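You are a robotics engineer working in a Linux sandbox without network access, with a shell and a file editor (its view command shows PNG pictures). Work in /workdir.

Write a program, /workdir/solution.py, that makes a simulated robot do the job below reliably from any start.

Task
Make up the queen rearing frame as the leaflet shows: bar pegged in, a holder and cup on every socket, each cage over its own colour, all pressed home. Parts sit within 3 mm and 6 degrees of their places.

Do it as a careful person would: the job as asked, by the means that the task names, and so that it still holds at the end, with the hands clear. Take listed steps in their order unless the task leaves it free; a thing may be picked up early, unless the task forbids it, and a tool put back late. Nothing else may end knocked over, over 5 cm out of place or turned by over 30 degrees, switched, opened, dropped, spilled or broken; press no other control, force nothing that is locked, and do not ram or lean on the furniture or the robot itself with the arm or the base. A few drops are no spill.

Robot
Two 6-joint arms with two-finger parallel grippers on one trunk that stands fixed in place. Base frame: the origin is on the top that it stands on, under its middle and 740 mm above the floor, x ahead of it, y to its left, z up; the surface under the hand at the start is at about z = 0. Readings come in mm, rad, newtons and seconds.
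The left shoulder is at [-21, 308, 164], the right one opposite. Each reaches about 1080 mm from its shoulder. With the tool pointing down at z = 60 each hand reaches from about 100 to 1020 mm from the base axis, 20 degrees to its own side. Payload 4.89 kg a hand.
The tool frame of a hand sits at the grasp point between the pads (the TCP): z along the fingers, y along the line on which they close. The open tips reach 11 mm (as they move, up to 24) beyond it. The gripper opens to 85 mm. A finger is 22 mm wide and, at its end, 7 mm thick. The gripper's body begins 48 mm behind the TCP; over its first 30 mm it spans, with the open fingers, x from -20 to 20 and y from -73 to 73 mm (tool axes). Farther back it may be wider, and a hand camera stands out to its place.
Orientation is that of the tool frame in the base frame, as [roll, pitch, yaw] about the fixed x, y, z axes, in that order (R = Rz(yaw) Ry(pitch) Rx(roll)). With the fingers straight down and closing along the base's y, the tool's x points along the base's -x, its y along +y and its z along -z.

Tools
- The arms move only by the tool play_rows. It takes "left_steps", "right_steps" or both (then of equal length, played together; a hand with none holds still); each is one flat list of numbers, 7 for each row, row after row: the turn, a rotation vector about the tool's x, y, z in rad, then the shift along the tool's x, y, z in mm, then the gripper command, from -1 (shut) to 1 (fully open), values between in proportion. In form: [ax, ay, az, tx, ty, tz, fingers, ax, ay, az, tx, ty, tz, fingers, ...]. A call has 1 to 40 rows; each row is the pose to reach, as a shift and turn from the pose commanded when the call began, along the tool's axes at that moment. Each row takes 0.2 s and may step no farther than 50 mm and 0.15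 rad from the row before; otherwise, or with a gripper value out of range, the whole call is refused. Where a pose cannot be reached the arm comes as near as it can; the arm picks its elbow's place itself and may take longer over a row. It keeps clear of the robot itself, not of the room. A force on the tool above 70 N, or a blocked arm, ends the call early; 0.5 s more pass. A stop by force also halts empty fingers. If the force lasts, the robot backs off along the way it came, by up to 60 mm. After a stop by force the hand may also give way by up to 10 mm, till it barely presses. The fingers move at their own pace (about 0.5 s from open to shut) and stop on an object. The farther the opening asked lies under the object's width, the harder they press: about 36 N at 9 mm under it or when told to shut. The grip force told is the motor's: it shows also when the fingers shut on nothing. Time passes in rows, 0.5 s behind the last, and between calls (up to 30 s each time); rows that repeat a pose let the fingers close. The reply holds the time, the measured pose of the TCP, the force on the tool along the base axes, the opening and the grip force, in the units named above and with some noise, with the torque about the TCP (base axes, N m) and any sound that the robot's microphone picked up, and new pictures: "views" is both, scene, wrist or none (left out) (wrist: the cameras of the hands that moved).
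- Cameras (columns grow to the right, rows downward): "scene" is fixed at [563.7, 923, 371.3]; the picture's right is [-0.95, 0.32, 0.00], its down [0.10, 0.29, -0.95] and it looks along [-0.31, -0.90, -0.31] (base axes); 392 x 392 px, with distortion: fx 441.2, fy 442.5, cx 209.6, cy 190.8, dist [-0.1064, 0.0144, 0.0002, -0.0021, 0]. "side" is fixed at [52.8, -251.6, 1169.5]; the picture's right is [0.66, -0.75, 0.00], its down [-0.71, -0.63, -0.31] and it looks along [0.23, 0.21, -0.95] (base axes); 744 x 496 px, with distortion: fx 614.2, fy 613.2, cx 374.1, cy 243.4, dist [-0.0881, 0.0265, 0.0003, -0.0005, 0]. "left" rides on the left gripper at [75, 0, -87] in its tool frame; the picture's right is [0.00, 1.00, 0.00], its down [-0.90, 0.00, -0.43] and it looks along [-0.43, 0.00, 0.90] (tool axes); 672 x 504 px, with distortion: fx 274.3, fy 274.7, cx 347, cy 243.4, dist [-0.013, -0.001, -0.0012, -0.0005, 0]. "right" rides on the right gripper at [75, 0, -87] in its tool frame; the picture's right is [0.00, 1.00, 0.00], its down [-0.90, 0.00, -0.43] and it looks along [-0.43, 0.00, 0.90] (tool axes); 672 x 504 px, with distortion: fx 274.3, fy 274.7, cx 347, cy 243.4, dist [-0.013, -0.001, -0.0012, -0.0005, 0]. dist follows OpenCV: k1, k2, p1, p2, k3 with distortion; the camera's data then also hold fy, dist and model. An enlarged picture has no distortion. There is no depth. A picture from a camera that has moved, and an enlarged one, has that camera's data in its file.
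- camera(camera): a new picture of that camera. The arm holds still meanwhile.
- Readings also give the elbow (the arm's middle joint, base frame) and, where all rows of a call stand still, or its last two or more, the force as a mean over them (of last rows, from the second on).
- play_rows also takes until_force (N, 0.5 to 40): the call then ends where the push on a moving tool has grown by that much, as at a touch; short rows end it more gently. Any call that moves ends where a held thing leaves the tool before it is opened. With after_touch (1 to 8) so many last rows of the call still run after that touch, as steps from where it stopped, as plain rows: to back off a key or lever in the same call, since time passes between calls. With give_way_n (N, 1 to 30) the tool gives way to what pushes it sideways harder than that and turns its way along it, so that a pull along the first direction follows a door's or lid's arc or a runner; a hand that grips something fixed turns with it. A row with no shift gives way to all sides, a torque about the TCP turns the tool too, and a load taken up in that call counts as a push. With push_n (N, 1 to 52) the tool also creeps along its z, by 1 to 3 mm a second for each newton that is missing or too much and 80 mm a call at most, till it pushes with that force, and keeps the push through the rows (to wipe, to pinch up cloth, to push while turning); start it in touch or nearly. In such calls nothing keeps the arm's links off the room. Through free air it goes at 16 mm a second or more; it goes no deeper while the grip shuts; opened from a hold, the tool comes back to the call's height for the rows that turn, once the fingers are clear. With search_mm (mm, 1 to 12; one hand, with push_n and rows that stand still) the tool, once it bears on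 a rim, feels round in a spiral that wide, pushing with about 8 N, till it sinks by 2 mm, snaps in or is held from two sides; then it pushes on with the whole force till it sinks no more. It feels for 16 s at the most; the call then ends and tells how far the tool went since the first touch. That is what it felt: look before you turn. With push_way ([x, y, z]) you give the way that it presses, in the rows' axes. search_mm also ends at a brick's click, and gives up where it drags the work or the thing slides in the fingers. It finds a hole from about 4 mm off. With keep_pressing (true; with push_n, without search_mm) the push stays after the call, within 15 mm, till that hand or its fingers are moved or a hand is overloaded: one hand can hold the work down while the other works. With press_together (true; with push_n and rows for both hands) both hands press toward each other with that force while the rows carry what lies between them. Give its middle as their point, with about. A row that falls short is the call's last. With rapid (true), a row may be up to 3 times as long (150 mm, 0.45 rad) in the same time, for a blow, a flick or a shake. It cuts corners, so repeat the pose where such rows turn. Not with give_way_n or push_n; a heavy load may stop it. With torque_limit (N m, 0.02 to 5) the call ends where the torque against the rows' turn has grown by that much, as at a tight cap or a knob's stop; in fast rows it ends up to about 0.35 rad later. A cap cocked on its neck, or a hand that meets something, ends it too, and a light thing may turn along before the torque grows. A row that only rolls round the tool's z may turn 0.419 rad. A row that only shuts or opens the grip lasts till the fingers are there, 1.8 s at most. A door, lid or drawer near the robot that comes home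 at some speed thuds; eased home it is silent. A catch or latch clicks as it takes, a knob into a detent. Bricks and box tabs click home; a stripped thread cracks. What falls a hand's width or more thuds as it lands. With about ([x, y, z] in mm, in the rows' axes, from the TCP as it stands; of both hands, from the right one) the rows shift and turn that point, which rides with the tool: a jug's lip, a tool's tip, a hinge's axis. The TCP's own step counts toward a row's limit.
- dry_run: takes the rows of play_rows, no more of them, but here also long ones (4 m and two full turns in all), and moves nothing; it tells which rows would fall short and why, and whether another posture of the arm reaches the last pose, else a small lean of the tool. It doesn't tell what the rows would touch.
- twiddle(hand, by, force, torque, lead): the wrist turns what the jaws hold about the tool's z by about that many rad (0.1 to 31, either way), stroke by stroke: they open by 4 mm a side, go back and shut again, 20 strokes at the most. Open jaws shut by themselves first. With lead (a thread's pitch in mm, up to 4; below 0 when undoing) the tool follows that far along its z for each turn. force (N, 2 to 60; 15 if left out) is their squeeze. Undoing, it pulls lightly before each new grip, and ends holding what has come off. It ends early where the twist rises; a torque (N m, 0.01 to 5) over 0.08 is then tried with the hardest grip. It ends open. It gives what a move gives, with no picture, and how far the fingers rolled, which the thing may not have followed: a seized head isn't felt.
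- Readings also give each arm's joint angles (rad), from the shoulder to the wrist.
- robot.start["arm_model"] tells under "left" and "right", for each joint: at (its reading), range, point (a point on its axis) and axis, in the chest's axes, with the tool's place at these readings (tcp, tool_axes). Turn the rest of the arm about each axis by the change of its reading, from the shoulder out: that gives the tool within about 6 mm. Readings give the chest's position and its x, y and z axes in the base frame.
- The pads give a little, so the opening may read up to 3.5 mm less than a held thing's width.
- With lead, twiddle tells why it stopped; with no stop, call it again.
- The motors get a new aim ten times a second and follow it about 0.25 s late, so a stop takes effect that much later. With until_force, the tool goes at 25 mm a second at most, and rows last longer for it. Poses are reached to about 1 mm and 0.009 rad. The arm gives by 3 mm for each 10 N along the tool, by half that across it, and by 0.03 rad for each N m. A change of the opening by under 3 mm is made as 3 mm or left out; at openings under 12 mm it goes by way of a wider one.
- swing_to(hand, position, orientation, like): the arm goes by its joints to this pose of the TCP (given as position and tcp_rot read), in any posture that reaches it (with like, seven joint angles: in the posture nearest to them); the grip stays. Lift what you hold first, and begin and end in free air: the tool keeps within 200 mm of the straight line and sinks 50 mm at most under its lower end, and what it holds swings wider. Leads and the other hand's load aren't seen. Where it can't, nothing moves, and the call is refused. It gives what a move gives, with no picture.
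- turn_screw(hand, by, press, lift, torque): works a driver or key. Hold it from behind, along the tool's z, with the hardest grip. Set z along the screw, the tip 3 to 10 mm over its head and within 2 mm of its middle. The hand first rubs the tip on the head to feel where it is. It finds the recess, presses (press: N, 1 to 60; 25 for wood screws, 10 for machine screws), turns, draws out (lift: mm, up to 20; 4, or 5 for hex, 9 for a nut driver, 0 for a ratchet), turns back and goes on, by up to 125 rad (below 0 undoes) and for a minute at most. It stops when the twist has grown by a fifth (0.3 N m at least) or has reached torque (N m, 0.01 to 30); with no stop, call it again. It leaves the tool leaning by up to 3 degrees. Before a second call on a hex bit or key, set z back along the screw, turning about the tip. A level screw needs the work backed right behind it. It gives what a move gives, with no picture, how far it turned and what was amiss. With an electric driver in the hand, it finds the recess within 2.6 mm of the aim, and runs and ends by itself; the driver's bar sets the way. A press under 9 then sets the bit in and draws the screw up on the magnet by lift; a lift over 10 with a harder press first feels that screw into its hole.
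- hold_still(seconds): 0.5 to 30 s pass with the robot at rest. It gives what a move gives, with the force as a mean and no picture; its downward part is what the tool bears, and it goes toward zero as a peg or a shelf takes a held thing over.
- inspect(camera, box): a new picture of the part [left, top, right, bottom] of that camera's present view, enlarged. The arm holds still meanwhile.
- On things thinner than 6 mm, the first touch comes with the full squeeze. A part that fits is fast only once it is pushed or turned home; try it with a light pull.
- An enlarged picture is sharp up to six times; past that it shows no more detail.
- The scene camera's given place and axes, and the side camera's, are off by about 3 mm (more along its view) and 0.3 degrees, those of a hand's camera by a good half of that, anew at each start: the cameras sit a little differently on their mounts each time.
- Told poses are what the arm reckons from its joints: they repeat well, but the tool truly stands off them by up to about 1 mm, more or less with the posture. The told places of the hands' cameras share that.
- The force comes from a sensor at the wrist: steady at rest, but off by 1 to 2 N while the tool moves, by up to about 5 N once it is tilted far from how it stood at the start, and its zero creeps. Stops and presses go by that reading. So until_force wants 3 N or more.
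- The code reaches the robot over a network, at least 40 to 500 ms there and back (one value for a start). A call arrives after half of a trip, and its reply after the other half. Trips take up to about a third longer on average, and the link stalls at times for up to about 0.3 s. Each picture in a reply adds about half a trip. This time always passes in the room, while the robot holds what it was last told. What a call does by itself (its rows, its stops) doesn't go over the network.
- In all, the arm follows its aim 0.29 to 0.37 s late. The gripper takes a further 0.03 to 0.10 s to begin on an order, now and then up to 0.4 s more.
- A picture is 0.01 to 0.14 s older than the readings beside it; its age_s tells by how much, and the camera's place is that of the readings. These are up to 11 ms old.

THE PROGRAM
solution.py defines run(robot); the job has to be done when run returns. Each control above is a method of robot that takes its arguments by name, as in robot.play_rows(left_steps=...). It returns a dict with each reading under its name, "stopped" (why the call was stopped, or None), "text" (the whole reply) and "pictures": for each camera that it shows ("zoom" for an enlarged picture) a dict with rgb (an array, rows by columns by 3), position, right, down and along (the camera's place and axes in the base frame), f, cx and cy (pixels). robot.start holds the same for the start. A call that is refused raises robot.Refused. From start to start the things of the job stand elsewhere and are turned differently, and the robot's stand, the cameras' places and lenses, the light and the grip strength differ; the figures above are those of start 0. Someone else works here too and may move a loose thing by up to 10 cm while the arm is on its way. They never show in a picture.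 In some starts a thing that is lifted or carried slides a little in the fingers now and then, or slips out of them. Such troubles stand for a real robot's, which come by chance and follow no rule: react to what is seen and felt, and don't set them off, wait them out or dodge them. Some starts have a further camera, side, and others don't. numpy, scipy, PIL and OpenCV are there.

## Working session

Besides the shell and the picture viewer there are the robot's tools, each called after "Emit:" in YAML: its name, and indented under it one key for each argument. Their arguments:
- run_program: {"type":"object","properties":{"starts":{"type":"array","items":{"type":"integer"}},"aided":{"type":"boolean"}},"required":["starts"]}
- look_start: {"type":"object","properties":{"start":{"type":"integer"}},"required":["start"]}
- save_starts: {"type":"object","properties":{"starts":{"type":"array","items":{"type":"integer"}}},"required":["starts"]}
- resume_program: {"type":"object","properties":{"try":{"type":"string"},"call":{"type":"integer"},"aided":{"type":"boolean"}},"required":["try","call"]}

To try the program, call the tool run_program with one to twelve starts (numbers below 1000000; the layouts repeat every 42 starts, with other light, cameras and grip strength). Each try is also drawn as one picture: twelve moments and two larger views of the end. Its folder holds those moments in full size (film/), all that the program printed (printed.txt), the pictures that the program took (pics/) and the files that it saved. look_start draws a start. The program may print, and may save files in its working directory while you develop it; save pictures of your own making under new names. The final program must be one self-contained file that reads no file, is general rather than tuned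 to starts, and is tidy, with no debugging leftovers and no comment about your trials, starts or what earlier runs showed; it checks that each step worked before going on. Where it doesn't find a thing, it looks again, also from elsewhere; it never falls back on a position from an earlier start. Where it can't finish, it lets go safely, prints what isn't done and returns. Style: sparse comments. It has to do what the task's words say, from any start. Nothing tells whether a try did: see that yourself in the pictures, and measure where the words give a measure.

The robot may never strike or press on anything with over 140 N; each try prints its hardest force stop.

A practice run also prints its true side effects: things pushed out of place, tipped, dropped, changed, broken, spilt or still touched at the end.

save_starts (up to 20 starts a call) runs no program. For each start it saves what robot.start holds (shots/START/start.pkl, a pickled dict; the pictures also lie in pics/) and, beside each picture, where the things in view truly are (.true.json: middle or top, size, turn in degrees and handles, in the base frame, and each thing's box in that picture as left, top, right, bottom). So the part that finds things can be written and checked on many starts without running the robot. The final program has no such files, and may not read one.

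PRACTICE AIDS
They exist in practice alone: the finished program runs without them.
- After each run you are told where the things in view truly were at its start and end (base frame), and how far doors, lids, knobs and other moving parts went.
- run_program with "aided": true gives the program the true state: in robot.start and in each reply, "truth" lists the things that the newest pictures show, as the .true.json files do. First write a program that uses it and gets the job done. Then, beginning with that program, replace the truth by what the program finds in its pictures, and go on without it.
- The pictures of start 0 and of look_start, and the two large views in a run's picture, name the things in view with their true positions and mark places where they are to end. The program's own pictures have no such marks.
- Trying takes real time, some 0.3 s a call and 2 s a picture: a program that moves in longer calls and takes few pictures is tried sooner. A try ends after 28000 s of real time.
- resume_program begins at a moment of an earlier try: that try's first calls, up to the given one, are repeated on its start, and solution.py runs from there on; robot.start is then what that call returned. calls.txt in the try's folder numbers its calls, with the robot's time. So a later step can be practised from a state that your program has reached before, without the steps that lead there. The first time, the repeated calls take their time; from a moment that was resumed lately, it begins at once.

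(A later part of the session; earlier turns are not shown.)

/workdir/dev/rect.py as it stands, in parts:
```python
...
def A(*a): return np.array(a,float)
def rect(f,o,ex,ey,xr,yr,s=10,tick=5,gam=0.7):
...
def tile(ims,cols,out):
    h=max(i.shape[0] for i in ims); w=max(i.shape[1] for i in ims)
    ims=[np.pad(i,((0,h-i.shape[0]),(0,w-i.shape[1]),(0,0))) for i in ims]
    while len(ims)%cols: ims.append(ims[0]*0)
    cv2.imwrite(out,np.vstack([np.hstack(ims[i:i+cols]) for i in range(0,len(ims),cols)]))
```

View /workdir/tmp/a.png

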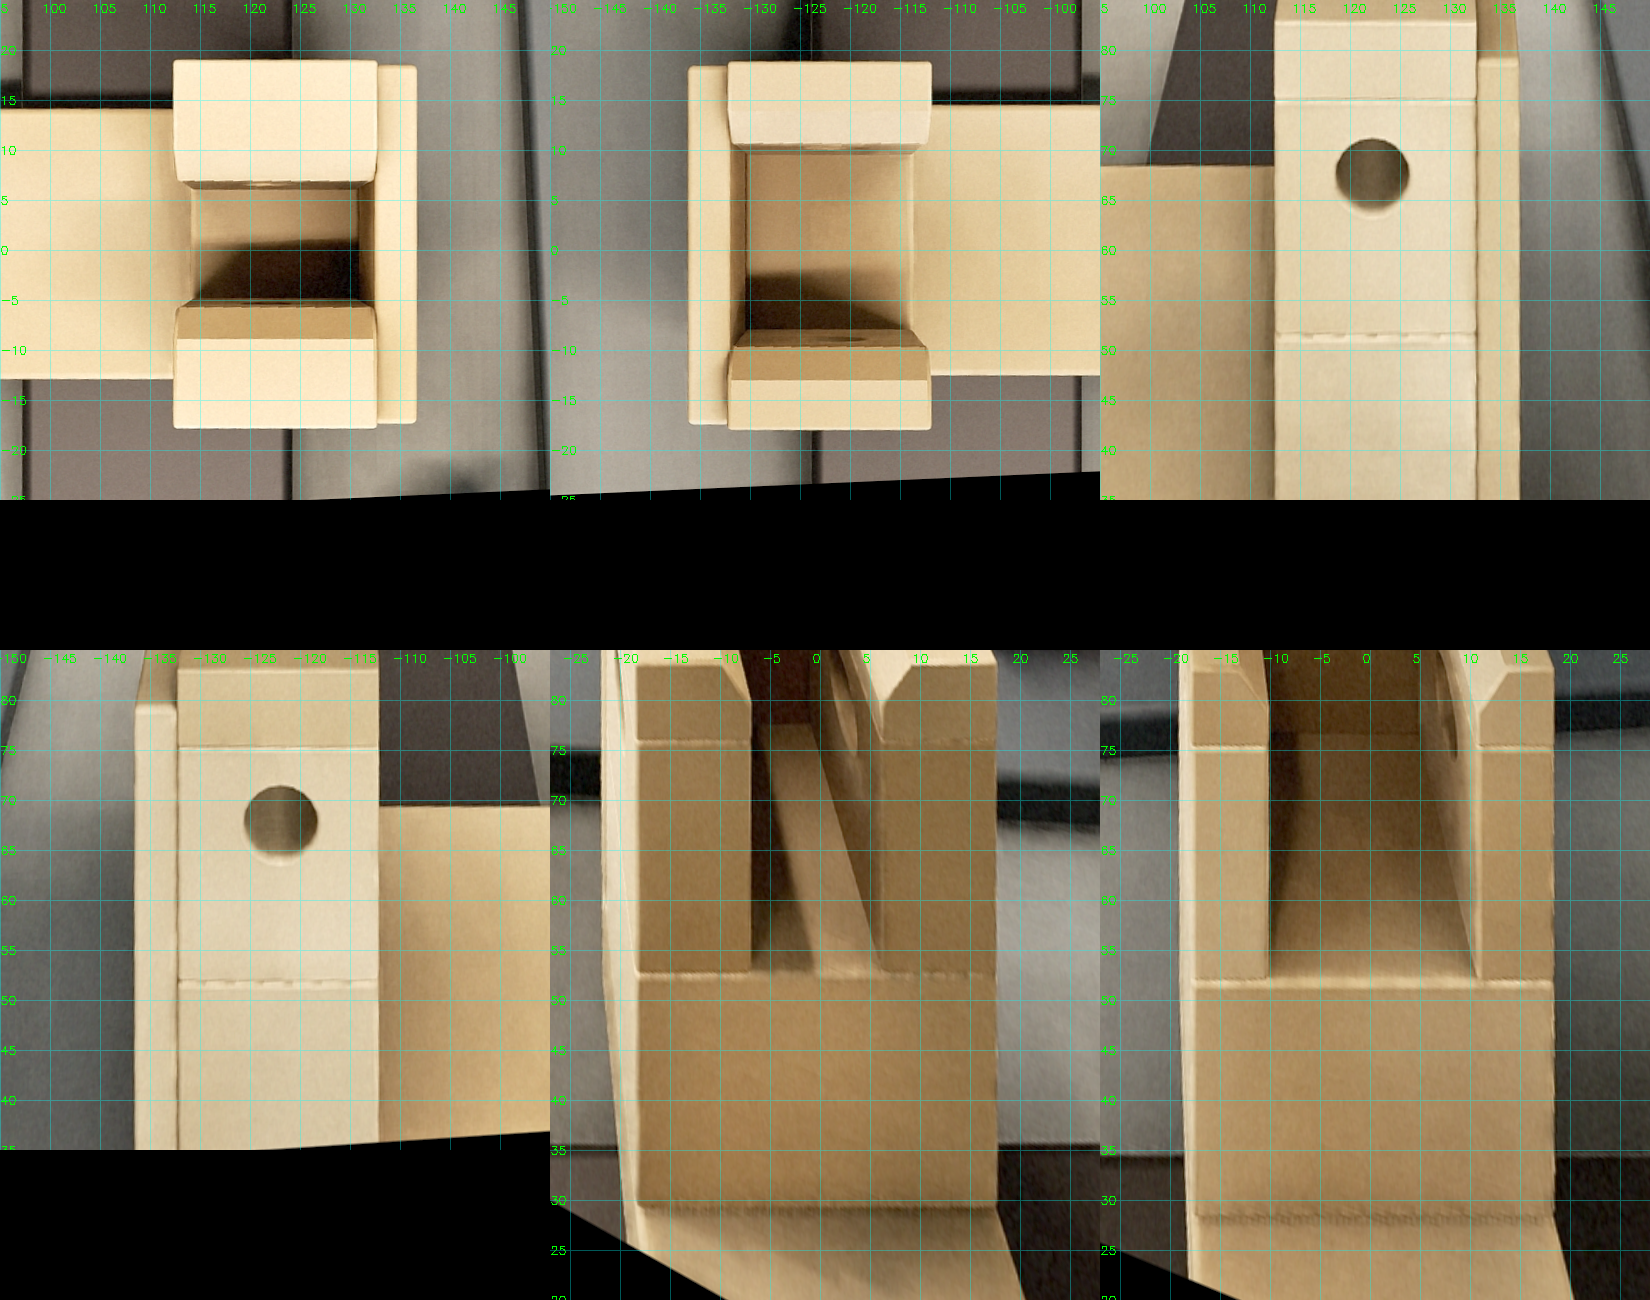

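```bash
cd /workdir; cat > tmp/r1.py <<'E'
import sys; sys.path.insert(0,'dev')
from rect import *
d='runs/006_start0/'; e='runs/007_start0/'
a=np.radians(-90); u=A(np.cos(a),np.sin(a),0); v=A(-u[1],u[0],0); z=A(0,0,1); c=A(465,335,8)
ims=[rect(d+'bn_top.pkl',c+12*z,u,v,(70,135),(-15,15),s=12),rect(d+'bw_top.pkl',c+12*z,u,v,(-135,-70),(-15,15),s=12),
rect(d+'bn_top.pkl',c+22*z,u,v,(70,135),(-15,15),s=12),rect(d+'bn_side.pkl',c-10*v,u,z,(70,135),(-3,27),s=12)]
a=np.radians(-66+90); u=A(np.cos(a),np.sin(a),0); v=A(-u[1],u[0],0); c=A(359,218,15)
ims+=[rect(e+'peg_top2.pkl',c,u,v,(-32,33),(-15,15),s=12),rect(e+'peg_top2.pkl',c+7*z,u,v,(-32,33),(-15,15),s=12)]
a=np.radians(83); u=A(np.cos(a),np.sin(a),0); v=A(-u[1],u[0],0); c=A(300,412,16)
ims+=[rect(d+'h_top.pkl',c,u,v,(-32,33),(-15,15),s=12)]
a=np.radians(104); u=A(np.cos(a),np.sin(a),0); v=A(-u[1],u[0],0); c=A(498,-259,20)
ims+=[rect(e+'g_top.pkl',c,u,v,(-39,39),(-15,15),s=10)]
tile(ims,2,'tmp/a.png')
E
python3 tmp/r1.py
```

```text
(no output)
```

View /workdir/tmp/a.png

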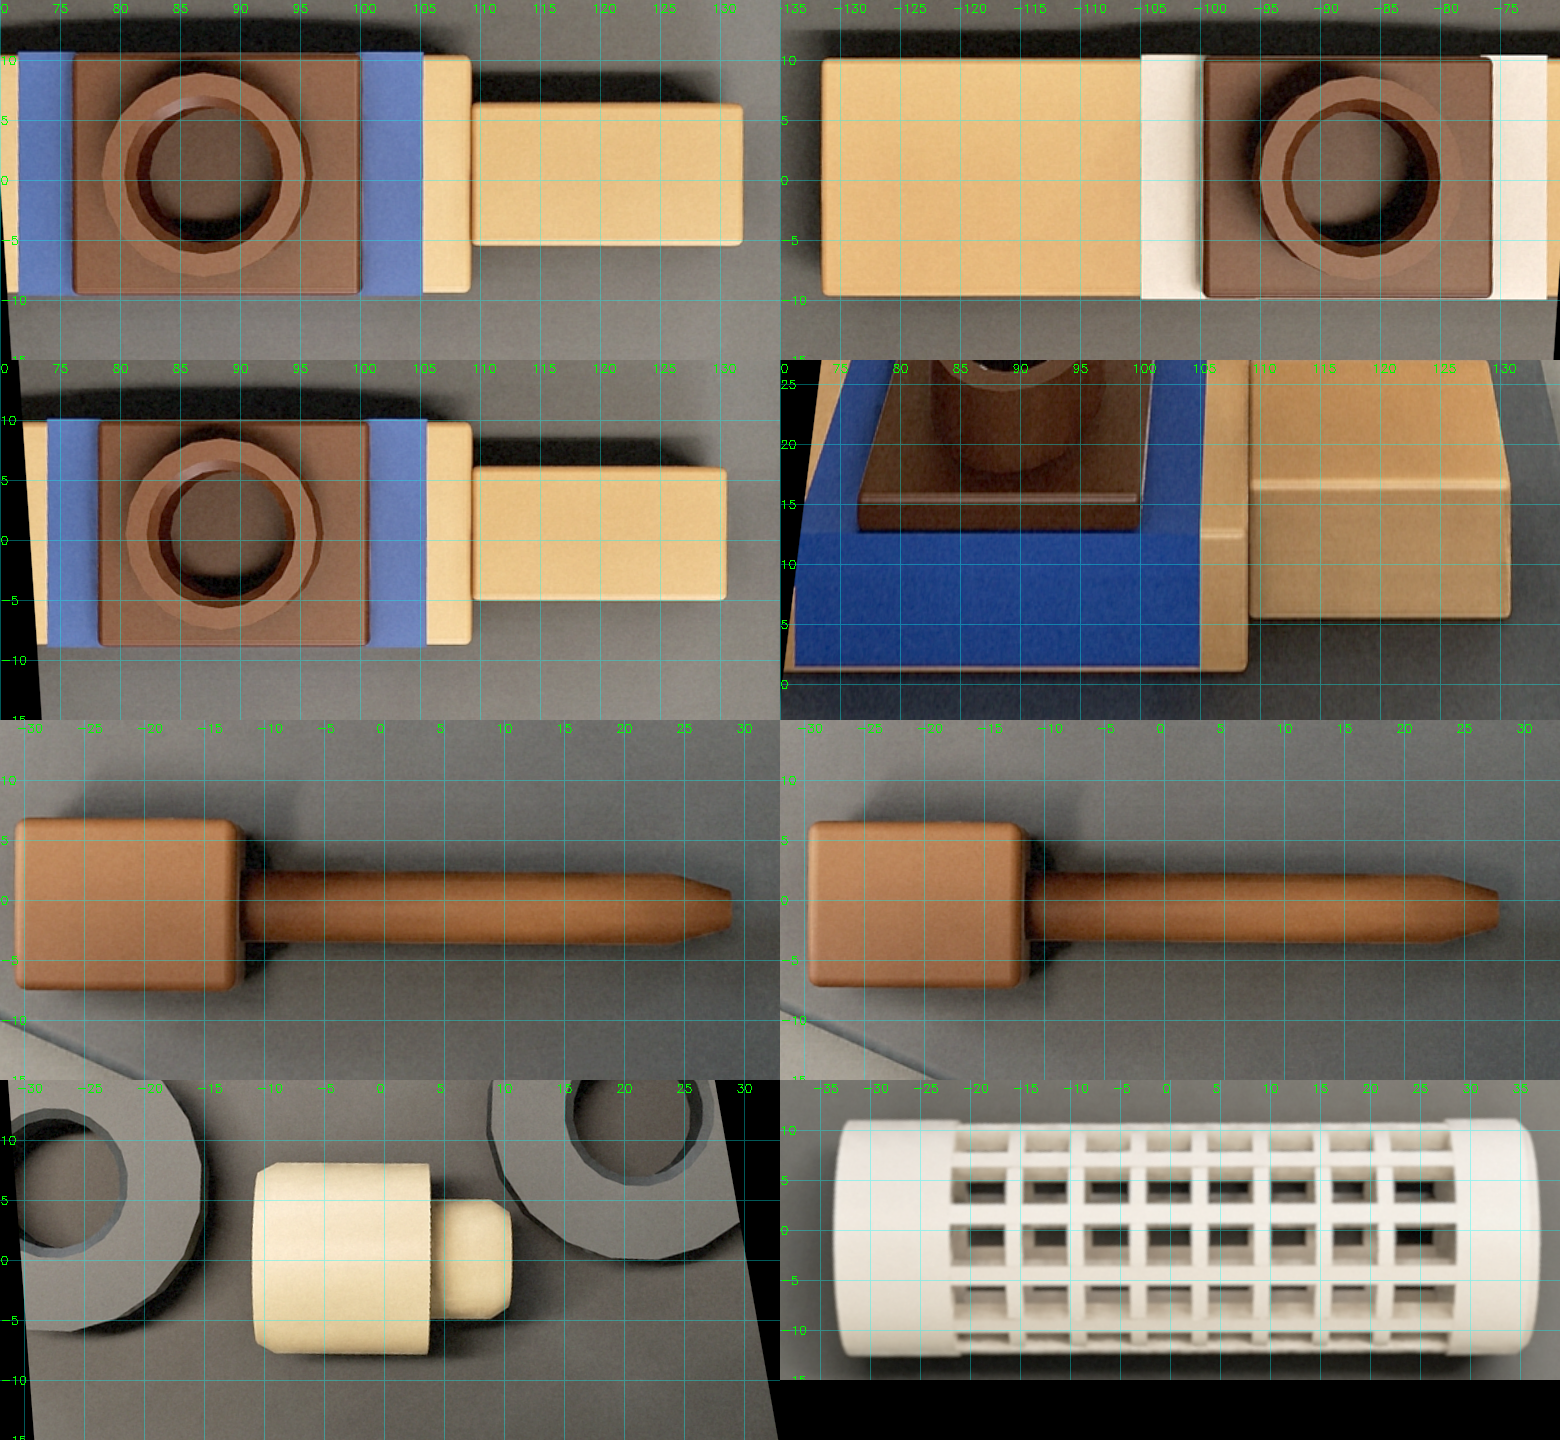

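```bash
cd /workdir
python3 - <<'E'
import pickle,numpy as np,os
from scipy.spatial.transform import Rotation as Rot
np.set_printoptions(precision=3,suppress=True,linewidth=200)
for s in range(10):
    d=pickle.load(open(f'shots/{s}/start.pkl','rb'))
    for h in('left','right'):
        R=Rot.from_euler('xyz',d[h+'_tcp_rot']).as_matrix(); p=d['pictures'][h]
        print(s,h,R.T@(p['position']-d[h+'_position']),R.T@p['along'],R.T@p['right'],p['f'],p['fy'],p['cx'],p['cy'],p['dist'][:2],p['rgb'].shape, d['arm_model'][h]['point'][0],d[h+'_width'])
E
```

```text
0 left [ 73.8     0.047 -88.2  ] [-0.431 -0.     0.902] [0.001 1.    0.   ] 274.3 274.7 347.0 243.4 [-0.013 -0.001] (504, 672, 3) [60.0, 420.0, 0.0] 85.0
0 right [ 75.034   0.522 -89.125] [-0.431 -0.001  0.902] [0.    1.    0.001] 274.3 274.7 347.0 243.4 [-0.013 -0.001] (504, 672, 3) [60.0, -420.0, 0.0] 85.0
1 left [ 74.    -0.32 -88.2 ] [-0.429  0.001  0.903] [ 0.     1.    -0.001] 274.3 274.7 347.0 243.4 [-0.013 -0.001] (504, 672, 3) [60.0, 420.0, 0.0] 85.3
1 right [ 74.7     0.292 -88.9  ] [-0.429  0.001  0.903] [-0.     1.    -0.001] 274.3 274.7 347.0 243.4 [-0.013 -0.001] (504, 672, 3) [60.0, -420.0, 0.0] 85.3
2 left [ 74.024   0.241 -88.449] [-0.431 -0.     0.903] [0.001 1.    0.   ] 274.3 274.7 347.0 243.4 [-0.013 -0.001] (504, 672, 3) [60.0, 420.0, 0.0] 85.3
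2 right [ 75.101   0.333 -88.8  ] [-0.43   0.001  0.903] [ 0.001  1.    -0.   ] 274.3 274.7 347.0 243.4 [-0.013 -0.001] (504, 672, 3) [60.0, -420.0, 0.0] 85.3
3 left [ 74.2    -0.294 -88.1  ] [-0.429  0.     0.903] [ 0.001  1.    -0.   ] 274.3 274.7 347.0 243.4 [-0.013 -0.001] (504, 672, 3) [60.0, 420.0, 0.0] 85.2
3 right [ 75.101   0.617 -88.9  ] [-0.429 -0.     0.903] [0. 1. 0.] 274.3 274.7 347.0 243.4 [-0.013 -0.001] (504, 672, 3) [60.0, -420.0, 0.0] 85.2
4 left [ 73.8     0.208 -87.9  ] [-0.431 -0.003  0.902] [-0.001  1.     0.002] 274.3 274.7 347.0 243.4 [-0.013 -0.001] (504, 672, 3) [60.0, 420.0, 0.0] 85.2
4 right [ 75.388   0.373 -88.724] [-0.431 -0.003  0.903] [-0.001  1.     0.003] 274.3 274.7 347.0 243.4 [-0.013 -0.001] (504, 672, 3) [60.0, -420.0, 0.0] 85.2
5 left [ 74.     -0.271 -88.2  ] [-0.431  0.001  0.903] [-0.     1.    -0.001] 274.3 274.7 347.0 243.4 [-0.013 -0.001] (504, 672, 3) [60.0, 420.0, 0.0] 85.3
5 right [ 75.      0.117 -88.9  ] [-0.43   0.001  0.903] [ 0.001  1.    -0.001] 274.3 274.7 347.0 243.4 [-0.013 -0.001] (504, 672, 3) [60.0, -420.0, 0.0] 85.3
6 left [ 74.      0.182 -88.3  ] [-0.429 -0.001  0.903] [-0.001  1.     0.   ] 274.3 274.7 347.0 243.4 [-0.013 -0.001] (504, 672, 3) [60.0, 420.0, 0.0] 85.1
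6 right [ 74.599   0.366 -88.9  ] [-0.429  0.     0.903] [ 0.  1. -0.] 274.3 274.7 347.0 243.4 [-0.013 -0.001] (504, 672, 3) [60.0, -420.0, 0.0] 85.1
7 left [ 74.3    -0.166 -88.   ] [-0.43   0.001  0.903] [ 0.001  1.    -0.   ] 274.3 274.7 347.0 243.4 [-0.013 -0.001] (504, 672, 3) [60.0, 420.0, 0.0] 85.2
7 right [ 75.124   0.739 -88.752] [-0.43  -0.     0.903] [0.001 1.    0.001] 274.3 274.7 347.0 243.4 [-0.013 -0.001] (504, 672, 3) [60.0, -420.0, 0.0] 85.2
8 left [ 73.9     0.008 -88.   ] [-0.43   0.     0.903] [-0.  1. -0.] 274.3 274.7 347.0 243.4 [-0.013 -0.001] (504, 672, 3) [60.0, 420.0, 0.0] 85.2
8 right [ 75.2     0.392 -88.8  ] [-0.43  -0.     0.903] [0.001 1.    0.001] 274.3 274.7 347.0 243.4 [-0.013 -0.001] (504, 672, 3) [60.0, -420.0, 0.0] 85.2
9 left [ 74.1     0.382 -88.1  ] [-0.431 -0.001  0.902] [0.    1.    0.001] 274.3 274.7 347.0 243.4 [-0.013 -0.001] (504, 672, 3) [60.0, 420.0, 0.0] 85.1
9 right [ 74.823   0.412 -88.652] [-0.431  0.001  0.902] [ 0.001  1.    -0.001] 274.3 274.7 347.0 243.4 [-0.013 -0.001] (504, 672, 3) [60.0, -420.0, 0.0] 85.1
```

```bash
mkdir -p /workdir/src; cd /workdir; cat > src/10_geometry.py <<'E'
"""Makes up the queen rearing frame: bar, pegs, holders, cups and cages, in the leaflet's order.

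Lengths are in mm and angles in rad. A pose is a 4 x 4 matrix in the base frame.
"""
import itertools

import cv2
import numpy as np
from scipy import ndimage, optimize
from scipy.spatial.transform import Rotation

X, Y, Z = np.eye(3)
norm = np.linalg.norm


def vec(*values):
    return np.array(values, float)


def unit(v):
    return v / max(norm(v), 1e-12)


def heading(angle):
    return vec(np.cos(angle), np.sin(angle), 0)


def bearing(v):
    return np.arctan2(v[1], v[0])


def wrap(angle):
    return (angle + np.pi) % (2 * np.pi) - np.pi


def between(a, b):
    return np.arccos(np.clip(unit(a) @ unit(b), -1, 1))


def turn(rotvec):
    return cv2.Rodrigues(np.asarray(rotvec, float))[0]


def rotvec(matrix):
    return Rotation.from_matrix(matrix[:3, :3]).as_rotvec()


def pose(place=(0, 0, 0), axes=np.eye(3)):
    T = np.eye(4)
    T[:3, :3], T[:3, 3] = axes, place
    return T


def inverse(T):
    return pose(-T[:3, :3].T @ T[:3, 3], T[:3, :3].T)


def carry(T, points):
    return np.asarray(points, float) @ T[:3, :3].T + T[:3, 3]


def shifted(T, by):
    return pose(T[:3, 3] + by, T[:3, :3])


def turned(T, by, about):
    R = turn(by)
    return pose(about + R @ (T[:3, 3] - about), R @ T[:3, :3])


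def axes_along(z, y_hint):
    z = unit(z)
    x = np.cross(y_hint, z)
    x = unit(x if norm(x) > 1e-6 else np.cross(np.roll(z, 1) * (1, -1, 2), z))
    return np.column_stack([x, np.cross(z, x), z])


def swing(a, b):
    """The least turn that takes direction a to direction b."""
    return unit(np.cross(a, b)) * between(a, b)


def blend(A, B, share):
    step = rotvec(B[:3, :3] @ A[:3, :3].T)
    return pose(A[:3, 3] + share * (B[:3, 3] - A[:3, 3]), turn(step * share) @ A[:3, :3])


def apart(A, B):
    return norm(A[:3, 3] - B[:3, 3]), norm(rotvec(A[:3, :3].T @ B[:3, :3]))


E
cat > src/20_shapes.py <<'E'
class Shape:
    """A rigid thing in its own frame: the edges that a camera sees, and the convex pieces that hide them."""

    def __init__(self, pitch):
        self.pitch = pitch
        self.points, self.tangents = np.zeros((0, 3)), np.zeros((0, 3))
        self.cones, self.pieces, self.hulls, self.boxes = [], [], [], []

    def _add(self, points, tangents):
        self.points = np.vstack([self.points, points])
        self.tangents = np.vstack([self.tangents, np.broadcast_to(tangents, points.shape)])

    def line(self, a, b):
        a, b = vec(*a), vec(*b)
        n = max(2, int(norm(b - a) / self.pitch))
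        self._add(a + np.outer((np.arange(n) + 0.7) / (n + 0.4), b - a), unit(b - a))

    def circle(self, centre, radius, u=X, v=Y):
        t = np.linspace(0, 2 * np.pi, max(16, int(7 * radius / self.pitch)), endpoint=False)[:, None]
        self._add(vec(*centre) + radius * (np.cos(t) * u + np.sin(t) * v), np.cos(t) * v - np.sin(t) * u)

    def box(self, a, b, edges=False):
        low, high = np.minimum(a, b).astype(float), np.maximum(a, b).astype(float)
        corners = np.array(list(itertools.product(*zip(low, high))))
        self.boxes.append((low, high))
        self.hulls.append(corners)
        self.pieces.append(np.column_stack([np.vstack([np.eye(3), -np.eye(3)]), np.r_[high, -low] - 0.1]))
        if edges:
            for p, q in itertools.combinations(corners, 2):
                if np.count_nonzero(p - q) == 1:
                    self.line(p, q)

    def lathe(self, profile, at=(0, 0), outlined=True):
        """A convex solid round z, from (z, radius) pairs."""
        t = np.linspace(0, 2 * np.pi, 16, endpoint=False)
        ring, at = np.column_stack([np.cos(t), np.sin(t), 0 * t]), vec(*at, 0)
        planes = [[0, 0, -1, -profile[0][0] - 0.05], [0, 0, 1, profile[-1][0] - 0.05]]
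        for (z0, r0), (z1, r1) in zip(profile, profile[1:]):
            slope = (r1 - r0) / (z1 - z0)
            planes += list(np.column_stack([ring - slope * Z, ring @ at + 0.975 * r0 - 0.05 - slope * z0]))
            if outlined and z1 - z0 > 2.5:
                self.cones.append((at, z0, r0, z1, r1))
        self.pieces.append(np.array(planes))
        self.hulls.append(np.vstack([at + r * ring + z * Z for z, r in profile]))

    def hides(self, points, eye):
        hidden = np.zeros(len(points), bool)
        for planes in self.pieces:
            room = planes[:, 3] - points @ planes[:, :3].T
            rate = (eye - points) @ planes[:, :3].T
            t = room / np.where(np.abs(rate) < 1e-9, 1e-9, rate)
            enter = np.where(rate <= -1e-9, t, 0).max(1).clip(0)
            hidden |= enter < np.where(rate > -1e-9, t, 1).min(1).clip(None, 1)
        return hidden

    def edges(self, eye):
        """The points of the creases and outlines that show from eye, and their tangents."""
        points, tangents = [self.points], [self.tangents]
        for at, z0, r0, z1, r1 in self.cones:
            d = eye - at
            reach = (r0 + (r1 - r0) * (d[2] - z0) / (z1 - z0)) / max(np.hypot(d[0], d[1]), 1e-6)
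            if abs(reach) < 0.9:
                n = max(2, int((z1 - z0) / self.pitch))
                share = ((np.arange(n) + 0.5) / n)[:, None]
                for side in (-1, 1):
                    out = heading(bearing(d) + side * np.arccos(reach))
                    a, b = at + r0 * out + z0 * Z, at + r1 * out + z1 * Z
                    points.append(a + share * (b - a))
                    tangents.append(np.tile(unit(b - a), (n, 1)))
        points, tangents = np.vstack(points), np.vstack(tangents)
        seen = ~self.hides(points, eye)
        return points[seen], tangents[seen]


# The frame's x runs to its narrow slot and the pegs enter from -y. The bar's x runs to its tongue.
# A small part's origin is the end that goes in first, and its z points back from there.
COLOURS = ("blue", "green", "red", "yellow", "white")
SOCKETS = (88.0, 44.0, 0.0, -44.0, -88.0)
POST_IN, POST_OUT, FRAME_END, FRAME_HALF, POST_TOP = 112.3, 132.4, 136.5, 18.2, 82.0
SLOT_FLOOR, RAIL_TOP, HOLE_X, HOLE_Z = 51.0, 28.0, 122.3, 66.6
SOCKET_TOP = 22.0
MAT_TOP = 8.0


def make_frame():
    s = Shape(2.0)
    s.box((-FRAME_END, -FRAME_HALF, 8), (FRAME_END, FRAME_HALF, RAIL_TOP))
    for end, slot in ((1, 6.4), (-1, 10.4)):
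        inner, outer, wall = end * POST_IN, end * POST_OUT, end * FRAME_END
        s.box((end * 85, -60, 0), (end * 125, 60, 8))
        s.box((inner, -FRAME_HALF, RAIL_TOP), (outer, FRAME_HALF, SLOT_FLOOR))
        s.box((outer, -FRAME_HALF, RAIL_TOP), (wall, FRAME_HALF, 78))
        s.line((wall, -FRAME_HALF, 78), (wall, FRAME_HALF, 78))
        for side in (1, -1):
            y = side * FRAME_HALF
            s.box((inner, side * slot, SLOT_FLOOR), (outer, y, POST_TOP))
            s.line((inner, y, POST_TOP), (outer, y, POST_TOP))
            s.line((inner, y, RAIL_TOP), (inner, y, POST_TOP))
            s.line((wall, y, 10), (wall, y, 78))
            s.line((outer, y, 78), (wall, y, 78))
            s.line((0, y, RAIL_TOP), (inner, y, RAIL_TOP))
            s.line((0, y, 8), (wall, y, 8))
            s.circle((end * HOLE_X, y, HOLE_Z), 3.6, X, Z)
            for x in (inner, outer):
                s.line((x, side * (slot + 3), POST_TOP), (x, y, POST_TOP))
    return s


def make_bar():
    s = Shape(1.6)
    s.box((-132, -10, 0), (109, 10, 12))
    s.box((109, -6, 0), (132, 6, 12))
    for z in (0, 12):
        s.line((-132, -10, z), (-132, 10, z))
        s.line((132, -6, z), (132, 6, z))
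        for side in (1, -1):
            s.line((109, 6 * side, z), (132, 6 * side, z))
            s.line((109, 6 * side, z), (109, 10 * side, z))
            s.line((-132, 10 * side, z), (-106, 10 * side, z))
    for side in (1, -1):
        s.line((-105, 10 * side, 0), (109, 10 * side, 0))
    for x in SOCKETS:
        s.box((x - 12, -10, 12), (x + 12, 10, 15))
        s.lathe([(15, 8.1), (SOCKET_TOP, 8.1)], (x, 0), outlined=False)
        s.circle((x, 0, SOCKET_TOP), 8.1)
        s.circle((x, 0, SOCKET_TOP), 6.2)
        for side in (1, -1):
            s.line((x + 17 * side, -10, 12), (x + 17 * side, 10, 12))
            s.line((x + 12 * side, -10, 15), (x + 12 * side, 10, 15))
            s.line((x - 12, 10 * side, 15), (x + 12, 10 * side, 15))
            s.line((x + 12 * side, 10, 12), (x + 22 * side, 10, 12))
            s.line((x + 12 * side, -10, 12), (x + 22 * side, -10, 12))
            for y in (-10, 10):
                s.line((x + 17 * side, y, 0), (x + 17 * side, y, 12))
    return s


def make_peg():
    s = Shape(1.0)
    s.box((-6.9, -6.9, 41.1), (6.9, 6.9, 58.9), edges=True)
    s.lathe([(0, 1.5), (5, 3), (41, 3)])
    s.circle((0, 0, 0), 1.5)
    return s


def make_holder():
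    s = Shape(0.8)
    s.lathe([(0, 3.6), (2, 4.9), (6.5, 4.9)])
    s.lathe([(6.5, 7.9), (19, 7.9), (21, 6.9)])
    for z, r in ((0, 3.6), (6.5, 7.9), (21, 6.9), (21, 5.2)):
        s.circle((0, 0, z), r)
    return s


def make_cup():
    s = Shape(0.7)
    s.lathe([(0, 3.0), (1.5, 4.0), (6, 4.0)])
    s.lathe([(6, 6.0), (17, 6.0)])
    for z, r in ((0, 3.0), (6, 6.0), (17, 6.0), (17, 4.7)):
        s.circle((0, 0, z), r)
    return s


def make_cage():
    s = Shape(1.2)
    s.lathe([(0, 11.8), (11, 11.8)])
    s.lathe([(11, 11.5), (60, 11.5)])
    s.lathe([(60, 11.8), (66.5, 11.8), (68, 10.6)])
    for z, r in ((0, 11.8), (0, 9.6), (68, 10.6)):
        s.circle((0, 0, z), r)
    return s


FRAME, BAR = make_frame(), make_bar()
SHAPES = {"frame": FRAME, "bar": BAR, "peg": make_peg(), "holder": make_holder(), "cup": make_cup(), "cage": make_cage()}


E
cat > src/30_vision.py <<'E'
class View:
    """One picture with its camera. tool is the hand's pose then, and mount corrects the camera's place on it."""

    def __init__(self, picture, tool=np.eye(4), mount=np.eye(4), blinds=()):
        self.f, self.centre = picture["f"], vec(picture["cx"], picture["cy"])
        self.rgb, self.tool, self.blinds = picture["rgb"], tool, list(blinds)
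        if "dist" in picture:
            ideal = np.array([[self.f, 0, self.centre[0]], [0, self.f, self.centre[1]], [0, 0, 1]])
            lens = ideal.copy()
            lens[1, 1] = picture.get("fy", self.f)
            self.rgb = cv2.undistort(self.rgb, lens, np.array(picture["dist"], float), None, ideal)
        self.told = pose(picture["position"], axes_along(picture["along"], picture["down"]))
        self.size = vec(self.rgb.shape[1], self.rgb.shape[0])
        self.tones = cv2.GaussianBlur((self.rgb.astype("f4") / 255) ** 0.6, (0, 0), 0.9)
        self.remount(mount)

    def remount(self, mount):
        self.camera = self.tool @ mount @ inverse(self.tool) @ self.told
        self.eye, self.axes = self.camera[:3, 3], self.camera[:3, :3]

    def project(self, points):
        local = (points - self.eye) @ self.axes
        depth = np.maximum(local[..., 2], 1.0)
        return self.centre + self.f * local[..., :2] / depth[..., None], depth

    def on_level(self, pixel, z):
        ray = self.axes @ vec(*(np.asarray(pixel) - self.centre) / self.f, 1)
        return self.eye + ray * (z - self.eye[2]) / ray[2]

    def shows(self, points, margin=3):
        pixels, depth = self.project(points)
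        seen = (depth > 20) & (pixels > margin).all(1) & (pixels < self.size - 1 - margin).all(1)
        for shape, T in self.blinds:
            back = inverse(T)
            seen[seen] = ~shape.hides(carry(back, points[seen]), carry(back, self.eye))
        return seen

    def edges(self, shape, T):
        points, tangents = shape.edges(carry(inverse(T), self.eye))
        points, tangents = carry(T, points), tangents @ T[:3, :3].T
        seen = self.shows(points)
        points, tangents = points[seen], tangents[seen]
        pixels, depth = self.project(points)
        along = self.project(points + 0.1 * tangents)[0] - pixels
        length = norm(along, axis=1)
        keep = length * depth > 0.025 * self.f
        along = along[keep] / length[keep, None]
        return points[keep], pixels[keep], along[:, ::-1] * (1, -1), depth[keep]

    def nearest_edges(self, pixels, normals, reach):
        """For each pixel, the way along its normal to the likeliest edge, and that edge's strength (0 to 1)."""
        steps = np.arange(-np.ceil(2 * reach) - 2, np.ceil(2 * reach) + 3)
        grid = pixels[:, None] + steps[:, None] * normals[:, None]
        profile = 0
        for aside in (-2, 0, 2):
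            at = (grid + aside * normals[:, None, ::-1] * (1, -1)).astype("f4")
            profile = profile + cv2.remap(self.tones, at, None, cv2.INTER_LINEAR, borderMode=cv2.BORDER_REPLICATE)
        slope = norm(profile[:, 2:] - profile[:, :-2], axis=2) / 3
        left, middle, right = slope[:, :-2], slope[:, 1:-1], slope[:, 2:]
        offsets = steps[2:-2] + 0.5 * (left - right) / np.minimum(left - 2 * middle + right, -1e-6)
        strength = np.where((middle >= left) & (middle > right), middle ** 2 / (middle ** 2 + 0.05 ** 2), 0)
        best = np.arange(len(pixels)), (strength * np.exp(-0.5 * (steps[2:-2] / reach) ** 2)).argmax(1)
        return np.where(strength[best] > 0, offsets[best], 0), strength[best]


def edge_terms(shape, T, view, reach):
    """Edge points, how a shift of each moves it across its edge (px per mm), the offsets (px) and their weights."""
    points, pixels, normals, depth = view.edges(shape, T)
    if not len(points):
        return points, points, np.zeros(0), np.zeros(0)
    offsets, strength = view.nearest_edges(pixels, normals, reach)
    inward = -((pixels - view.centre) * normals).sum(1)
    gains = np.column_stack([view.f * normals, inward]) @ view.axes.T / depth[:, None]
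    return points, gains, offsets, strength / (1 + (offsets / (0.6 * reach)) ** 2) ** 2


def fit_edges(shape, T, views, slack, start=2.0, prior=None, pivot=None):
    """Moves pose T until the shape's edges lie on those of the pictures.

    slack holds the moves to allow, one per row: a shift and a turn about pivot, each as large as is likely.
    start is how far off the edges may be at first (mm). Gives the pose and the share of edges that were found.
    """
    prior = T if prior is None else prior
    pivot = shape.points.mean(0) if pivot is None else pivot
    to_moves = np.linalg.pinv(slack.T)
    for reach in np.r_[np.geomspace(start, min(start, 0.2), 7), 0.15, 0.15]:
        centre = carry(T, pivot)
        gone = to_moves @ np.r_[centre - carry(prior, pivot), rotvec(T[:3, :3] @ prior[:3, :3].T)]
        H, g = np.eye(len(slack)), -gone
        for view in views:
            scale = view.f / norm(centre - view.eye)
            points, gains, offsets, weights = edge_terms(shape, T, view, max(1.5, reach * scale))
            J = np.hstack([gains, np.cross(points - centre, gains)]) @ slack.T
            weights = weights / max(2.0, 0.7 * reach * scale) ** 2
            H, g = H + J.T @ (weights[:, None] * J), g + J.T @ (weights * offsets)
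        move = np.linalg.solve(H, g) @ slack
        T = shifted(turned(T, move[3:], centre), move[:3])
    return T, edge_share(shape, T, views)


def edge_share(shape, T, views):
    found = []
    for view in views:
        _, pixels, normals, depth = view.edges(shape, T)
        if len(pixels):
            offsets, strength = view.nearest_edges(pixels, normals, 2.0)
            found.append(strength * np.exp(-0.5 * (offsets / np.maximum(1.2, 0.17 * view.f / depth)) ** 2))
    return np.concatenate(found).mean() if sum(map(len, found)) > 25 else 0.0


def slack_of(shifts, turns):
    return np.array([np.r_[v, 0, 0, 0] for v in shifts] + [np.r_[0, 0, 0, v] for v in turns])


def calibrate(shape, T, views, mount):
    """Finds a hand camera's true place on its hand, from pictures of a thing that stands level on the table."""
    stiffness = 1 / np.r_[20, 20, 0.7, 0.002, 0.002, 0.1, [2.0] * 3, [0.004] * 3] ** 2
    for reach in (1.5, 1.2, 1.0, 0.8, 0.6, 0.5, 0.4, 0.3, 0.3):
        gone = np.r_[0, 0, T[2, 3], swing(Z, T[:3, 2]), mount[:3, 3], rotvec(mount)]
        H, g = np.diag(stiffness), -stiffness * gone
        for view in views:
            scale = view.f / norm(T[:3, 3] - view.eye)
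            points, gains, offsets, weights = edge_terms(shape, T, view, max(1.5, reach * scale))
            R, hand = view.tool[:3, :3], view.tool[:3, 3]
            J = np.hstack([gains, np.cross(points - T[:3, 3], gains), -gains @ R, -np.cross(points - hand, gains) @ R])
            weights = weights * 30 / max(weights.sum(), 30) / max(1.0, 0.7 * reach * scale) ** 2
            H, g = H + J.T @ (weights[:, None] * J), g + J.T @ (weights * offsets)
        move = np.linalg.solve(H, g)
        T = shifted(turned(T, move[3:6], T[:3, 3]), move[:3])
        mount = pose(move[6:9], turn(move[9:])) @ mount
        for view in views:
            view.remount(mount)
    return T, mount


E
cat > dev/lib.py <<'E'
import glob,pickle,json,os,sys
for _f in sorted(glob.glob('/workdir/src/*.py')): exec(compile(open(_f).read(),_f,'exec'))
np.set_printoptions(precision=2,suppress=True,linewidth=180)
def overlay(view,items,gam=0.75,up=1):
    im=((view.rgb[:,:,::-1]/255.)**gam*255).astype('u1').copy()
    if up!=1: im=cv2.resize(im,None,fx=up,fy=up,interpolation=cv2.INTER_CUBIC)
    for sh,T in items:
        _,px,n,_=view.edges(sh,T)
        if not len(px): continue
        off,st=view.nearest_edges(px,n,2.0)
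        for p,o,s in zip(px,off,st):
            p=(p+0.5)*up-0.5
            cv2.circle(im,(int(p[0]*8),int(p[1]*8)),8,(0,255,0) if s>0.3 and abs(o)<1.5 else (255,0,255),-1,cv2.LINE_AA,3)
    return im
def tile(ims,cols,out,w=None):
    if w: ims=[cv2.resize(i,(w,int(i.shape[0]*w/i.shape[1])),interpolation=cv2.INTER_AREA) for i in ims]
    h=max(i.shape[0] for i in ims); w=max(i.shape[1] for i in ims)
    ims=[np.pad(i,((0,h-i.shape[0]),(0,w-i.shape[1]),(0,0))) for i in ims]
    while len(ims)%cols: ims.append(ims[0]*0)
    cv2.imwrite(out,np.vstack([np.hstack(ims[i:i+cols]) for i in range(0,len(ims),cols)]))
def label(im,t,y=16):
    cv2.putText(im,str(t),(4,y),0,0.55,(0,0,0),3); cv2.putText(im,str(t),(4,y),0,0.55,(0,255,255),1); return im
NOMINAL=pose((74.5,0,-88.5),axes_along(vec(-0.4305,0,0.9026),vec(-0.9,0,-0.43)))
def pview(f):
    p=pickle.load(open(f,'rb')); v=View(p); v.tool=v.told@inverse(NOMINAL); return v
E
cat > tmp/t1.py <<'E'
exec(open('dev/lib.py').read())
d='runs/006_start0/'
vs=[pview(d+'f%s_%s.pkl'%(a,b)) for a in 'nw' for b in('top','side','in')]
T=pose((426,26,0),turn((0,0,np.radians(-92.6))))
T,m=calibrate(FRAME,T,vs,np.eye(4)); print(T[:3,3],np.degrees(rotvec(T)),m[:3,3],np.degrees(rotvec(m)))
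ims=[]
for v in vs:
    T2,q=fit_edges(FRAME,T,[v],slack_of(np.eye(3)*2,[]),0.8,pivot=carry(inverse(T),v.on_level(v.size/2,65))); print(T2[:3,3]-T[:3,3],q)
    ims.append(overlay(v,[(FRAME,T2)]))
tile(ims,3,'tmp/a.png')
E
python3 tmp/t1.py
```

```text
[426.33  26.02  -0.37] [  0.05  -0.02 -92.59] [-0.09  0.02  1.73] [-0.16  0.02 -0.12]
[ 0.04 -0.25  0.18] 0.8293670393580882
[-1.   -0.1   0.96] 0.6302252049138508
[ 0.05 -0.46 -0.25] 0.7153075815773368
[-0.05 -0.    0.17] 0.8475631618224734
[-0.76  0.11  0.88] 0.6134101834245163
[-0.06 -0.4  -0.03] 0.644910732768734
```

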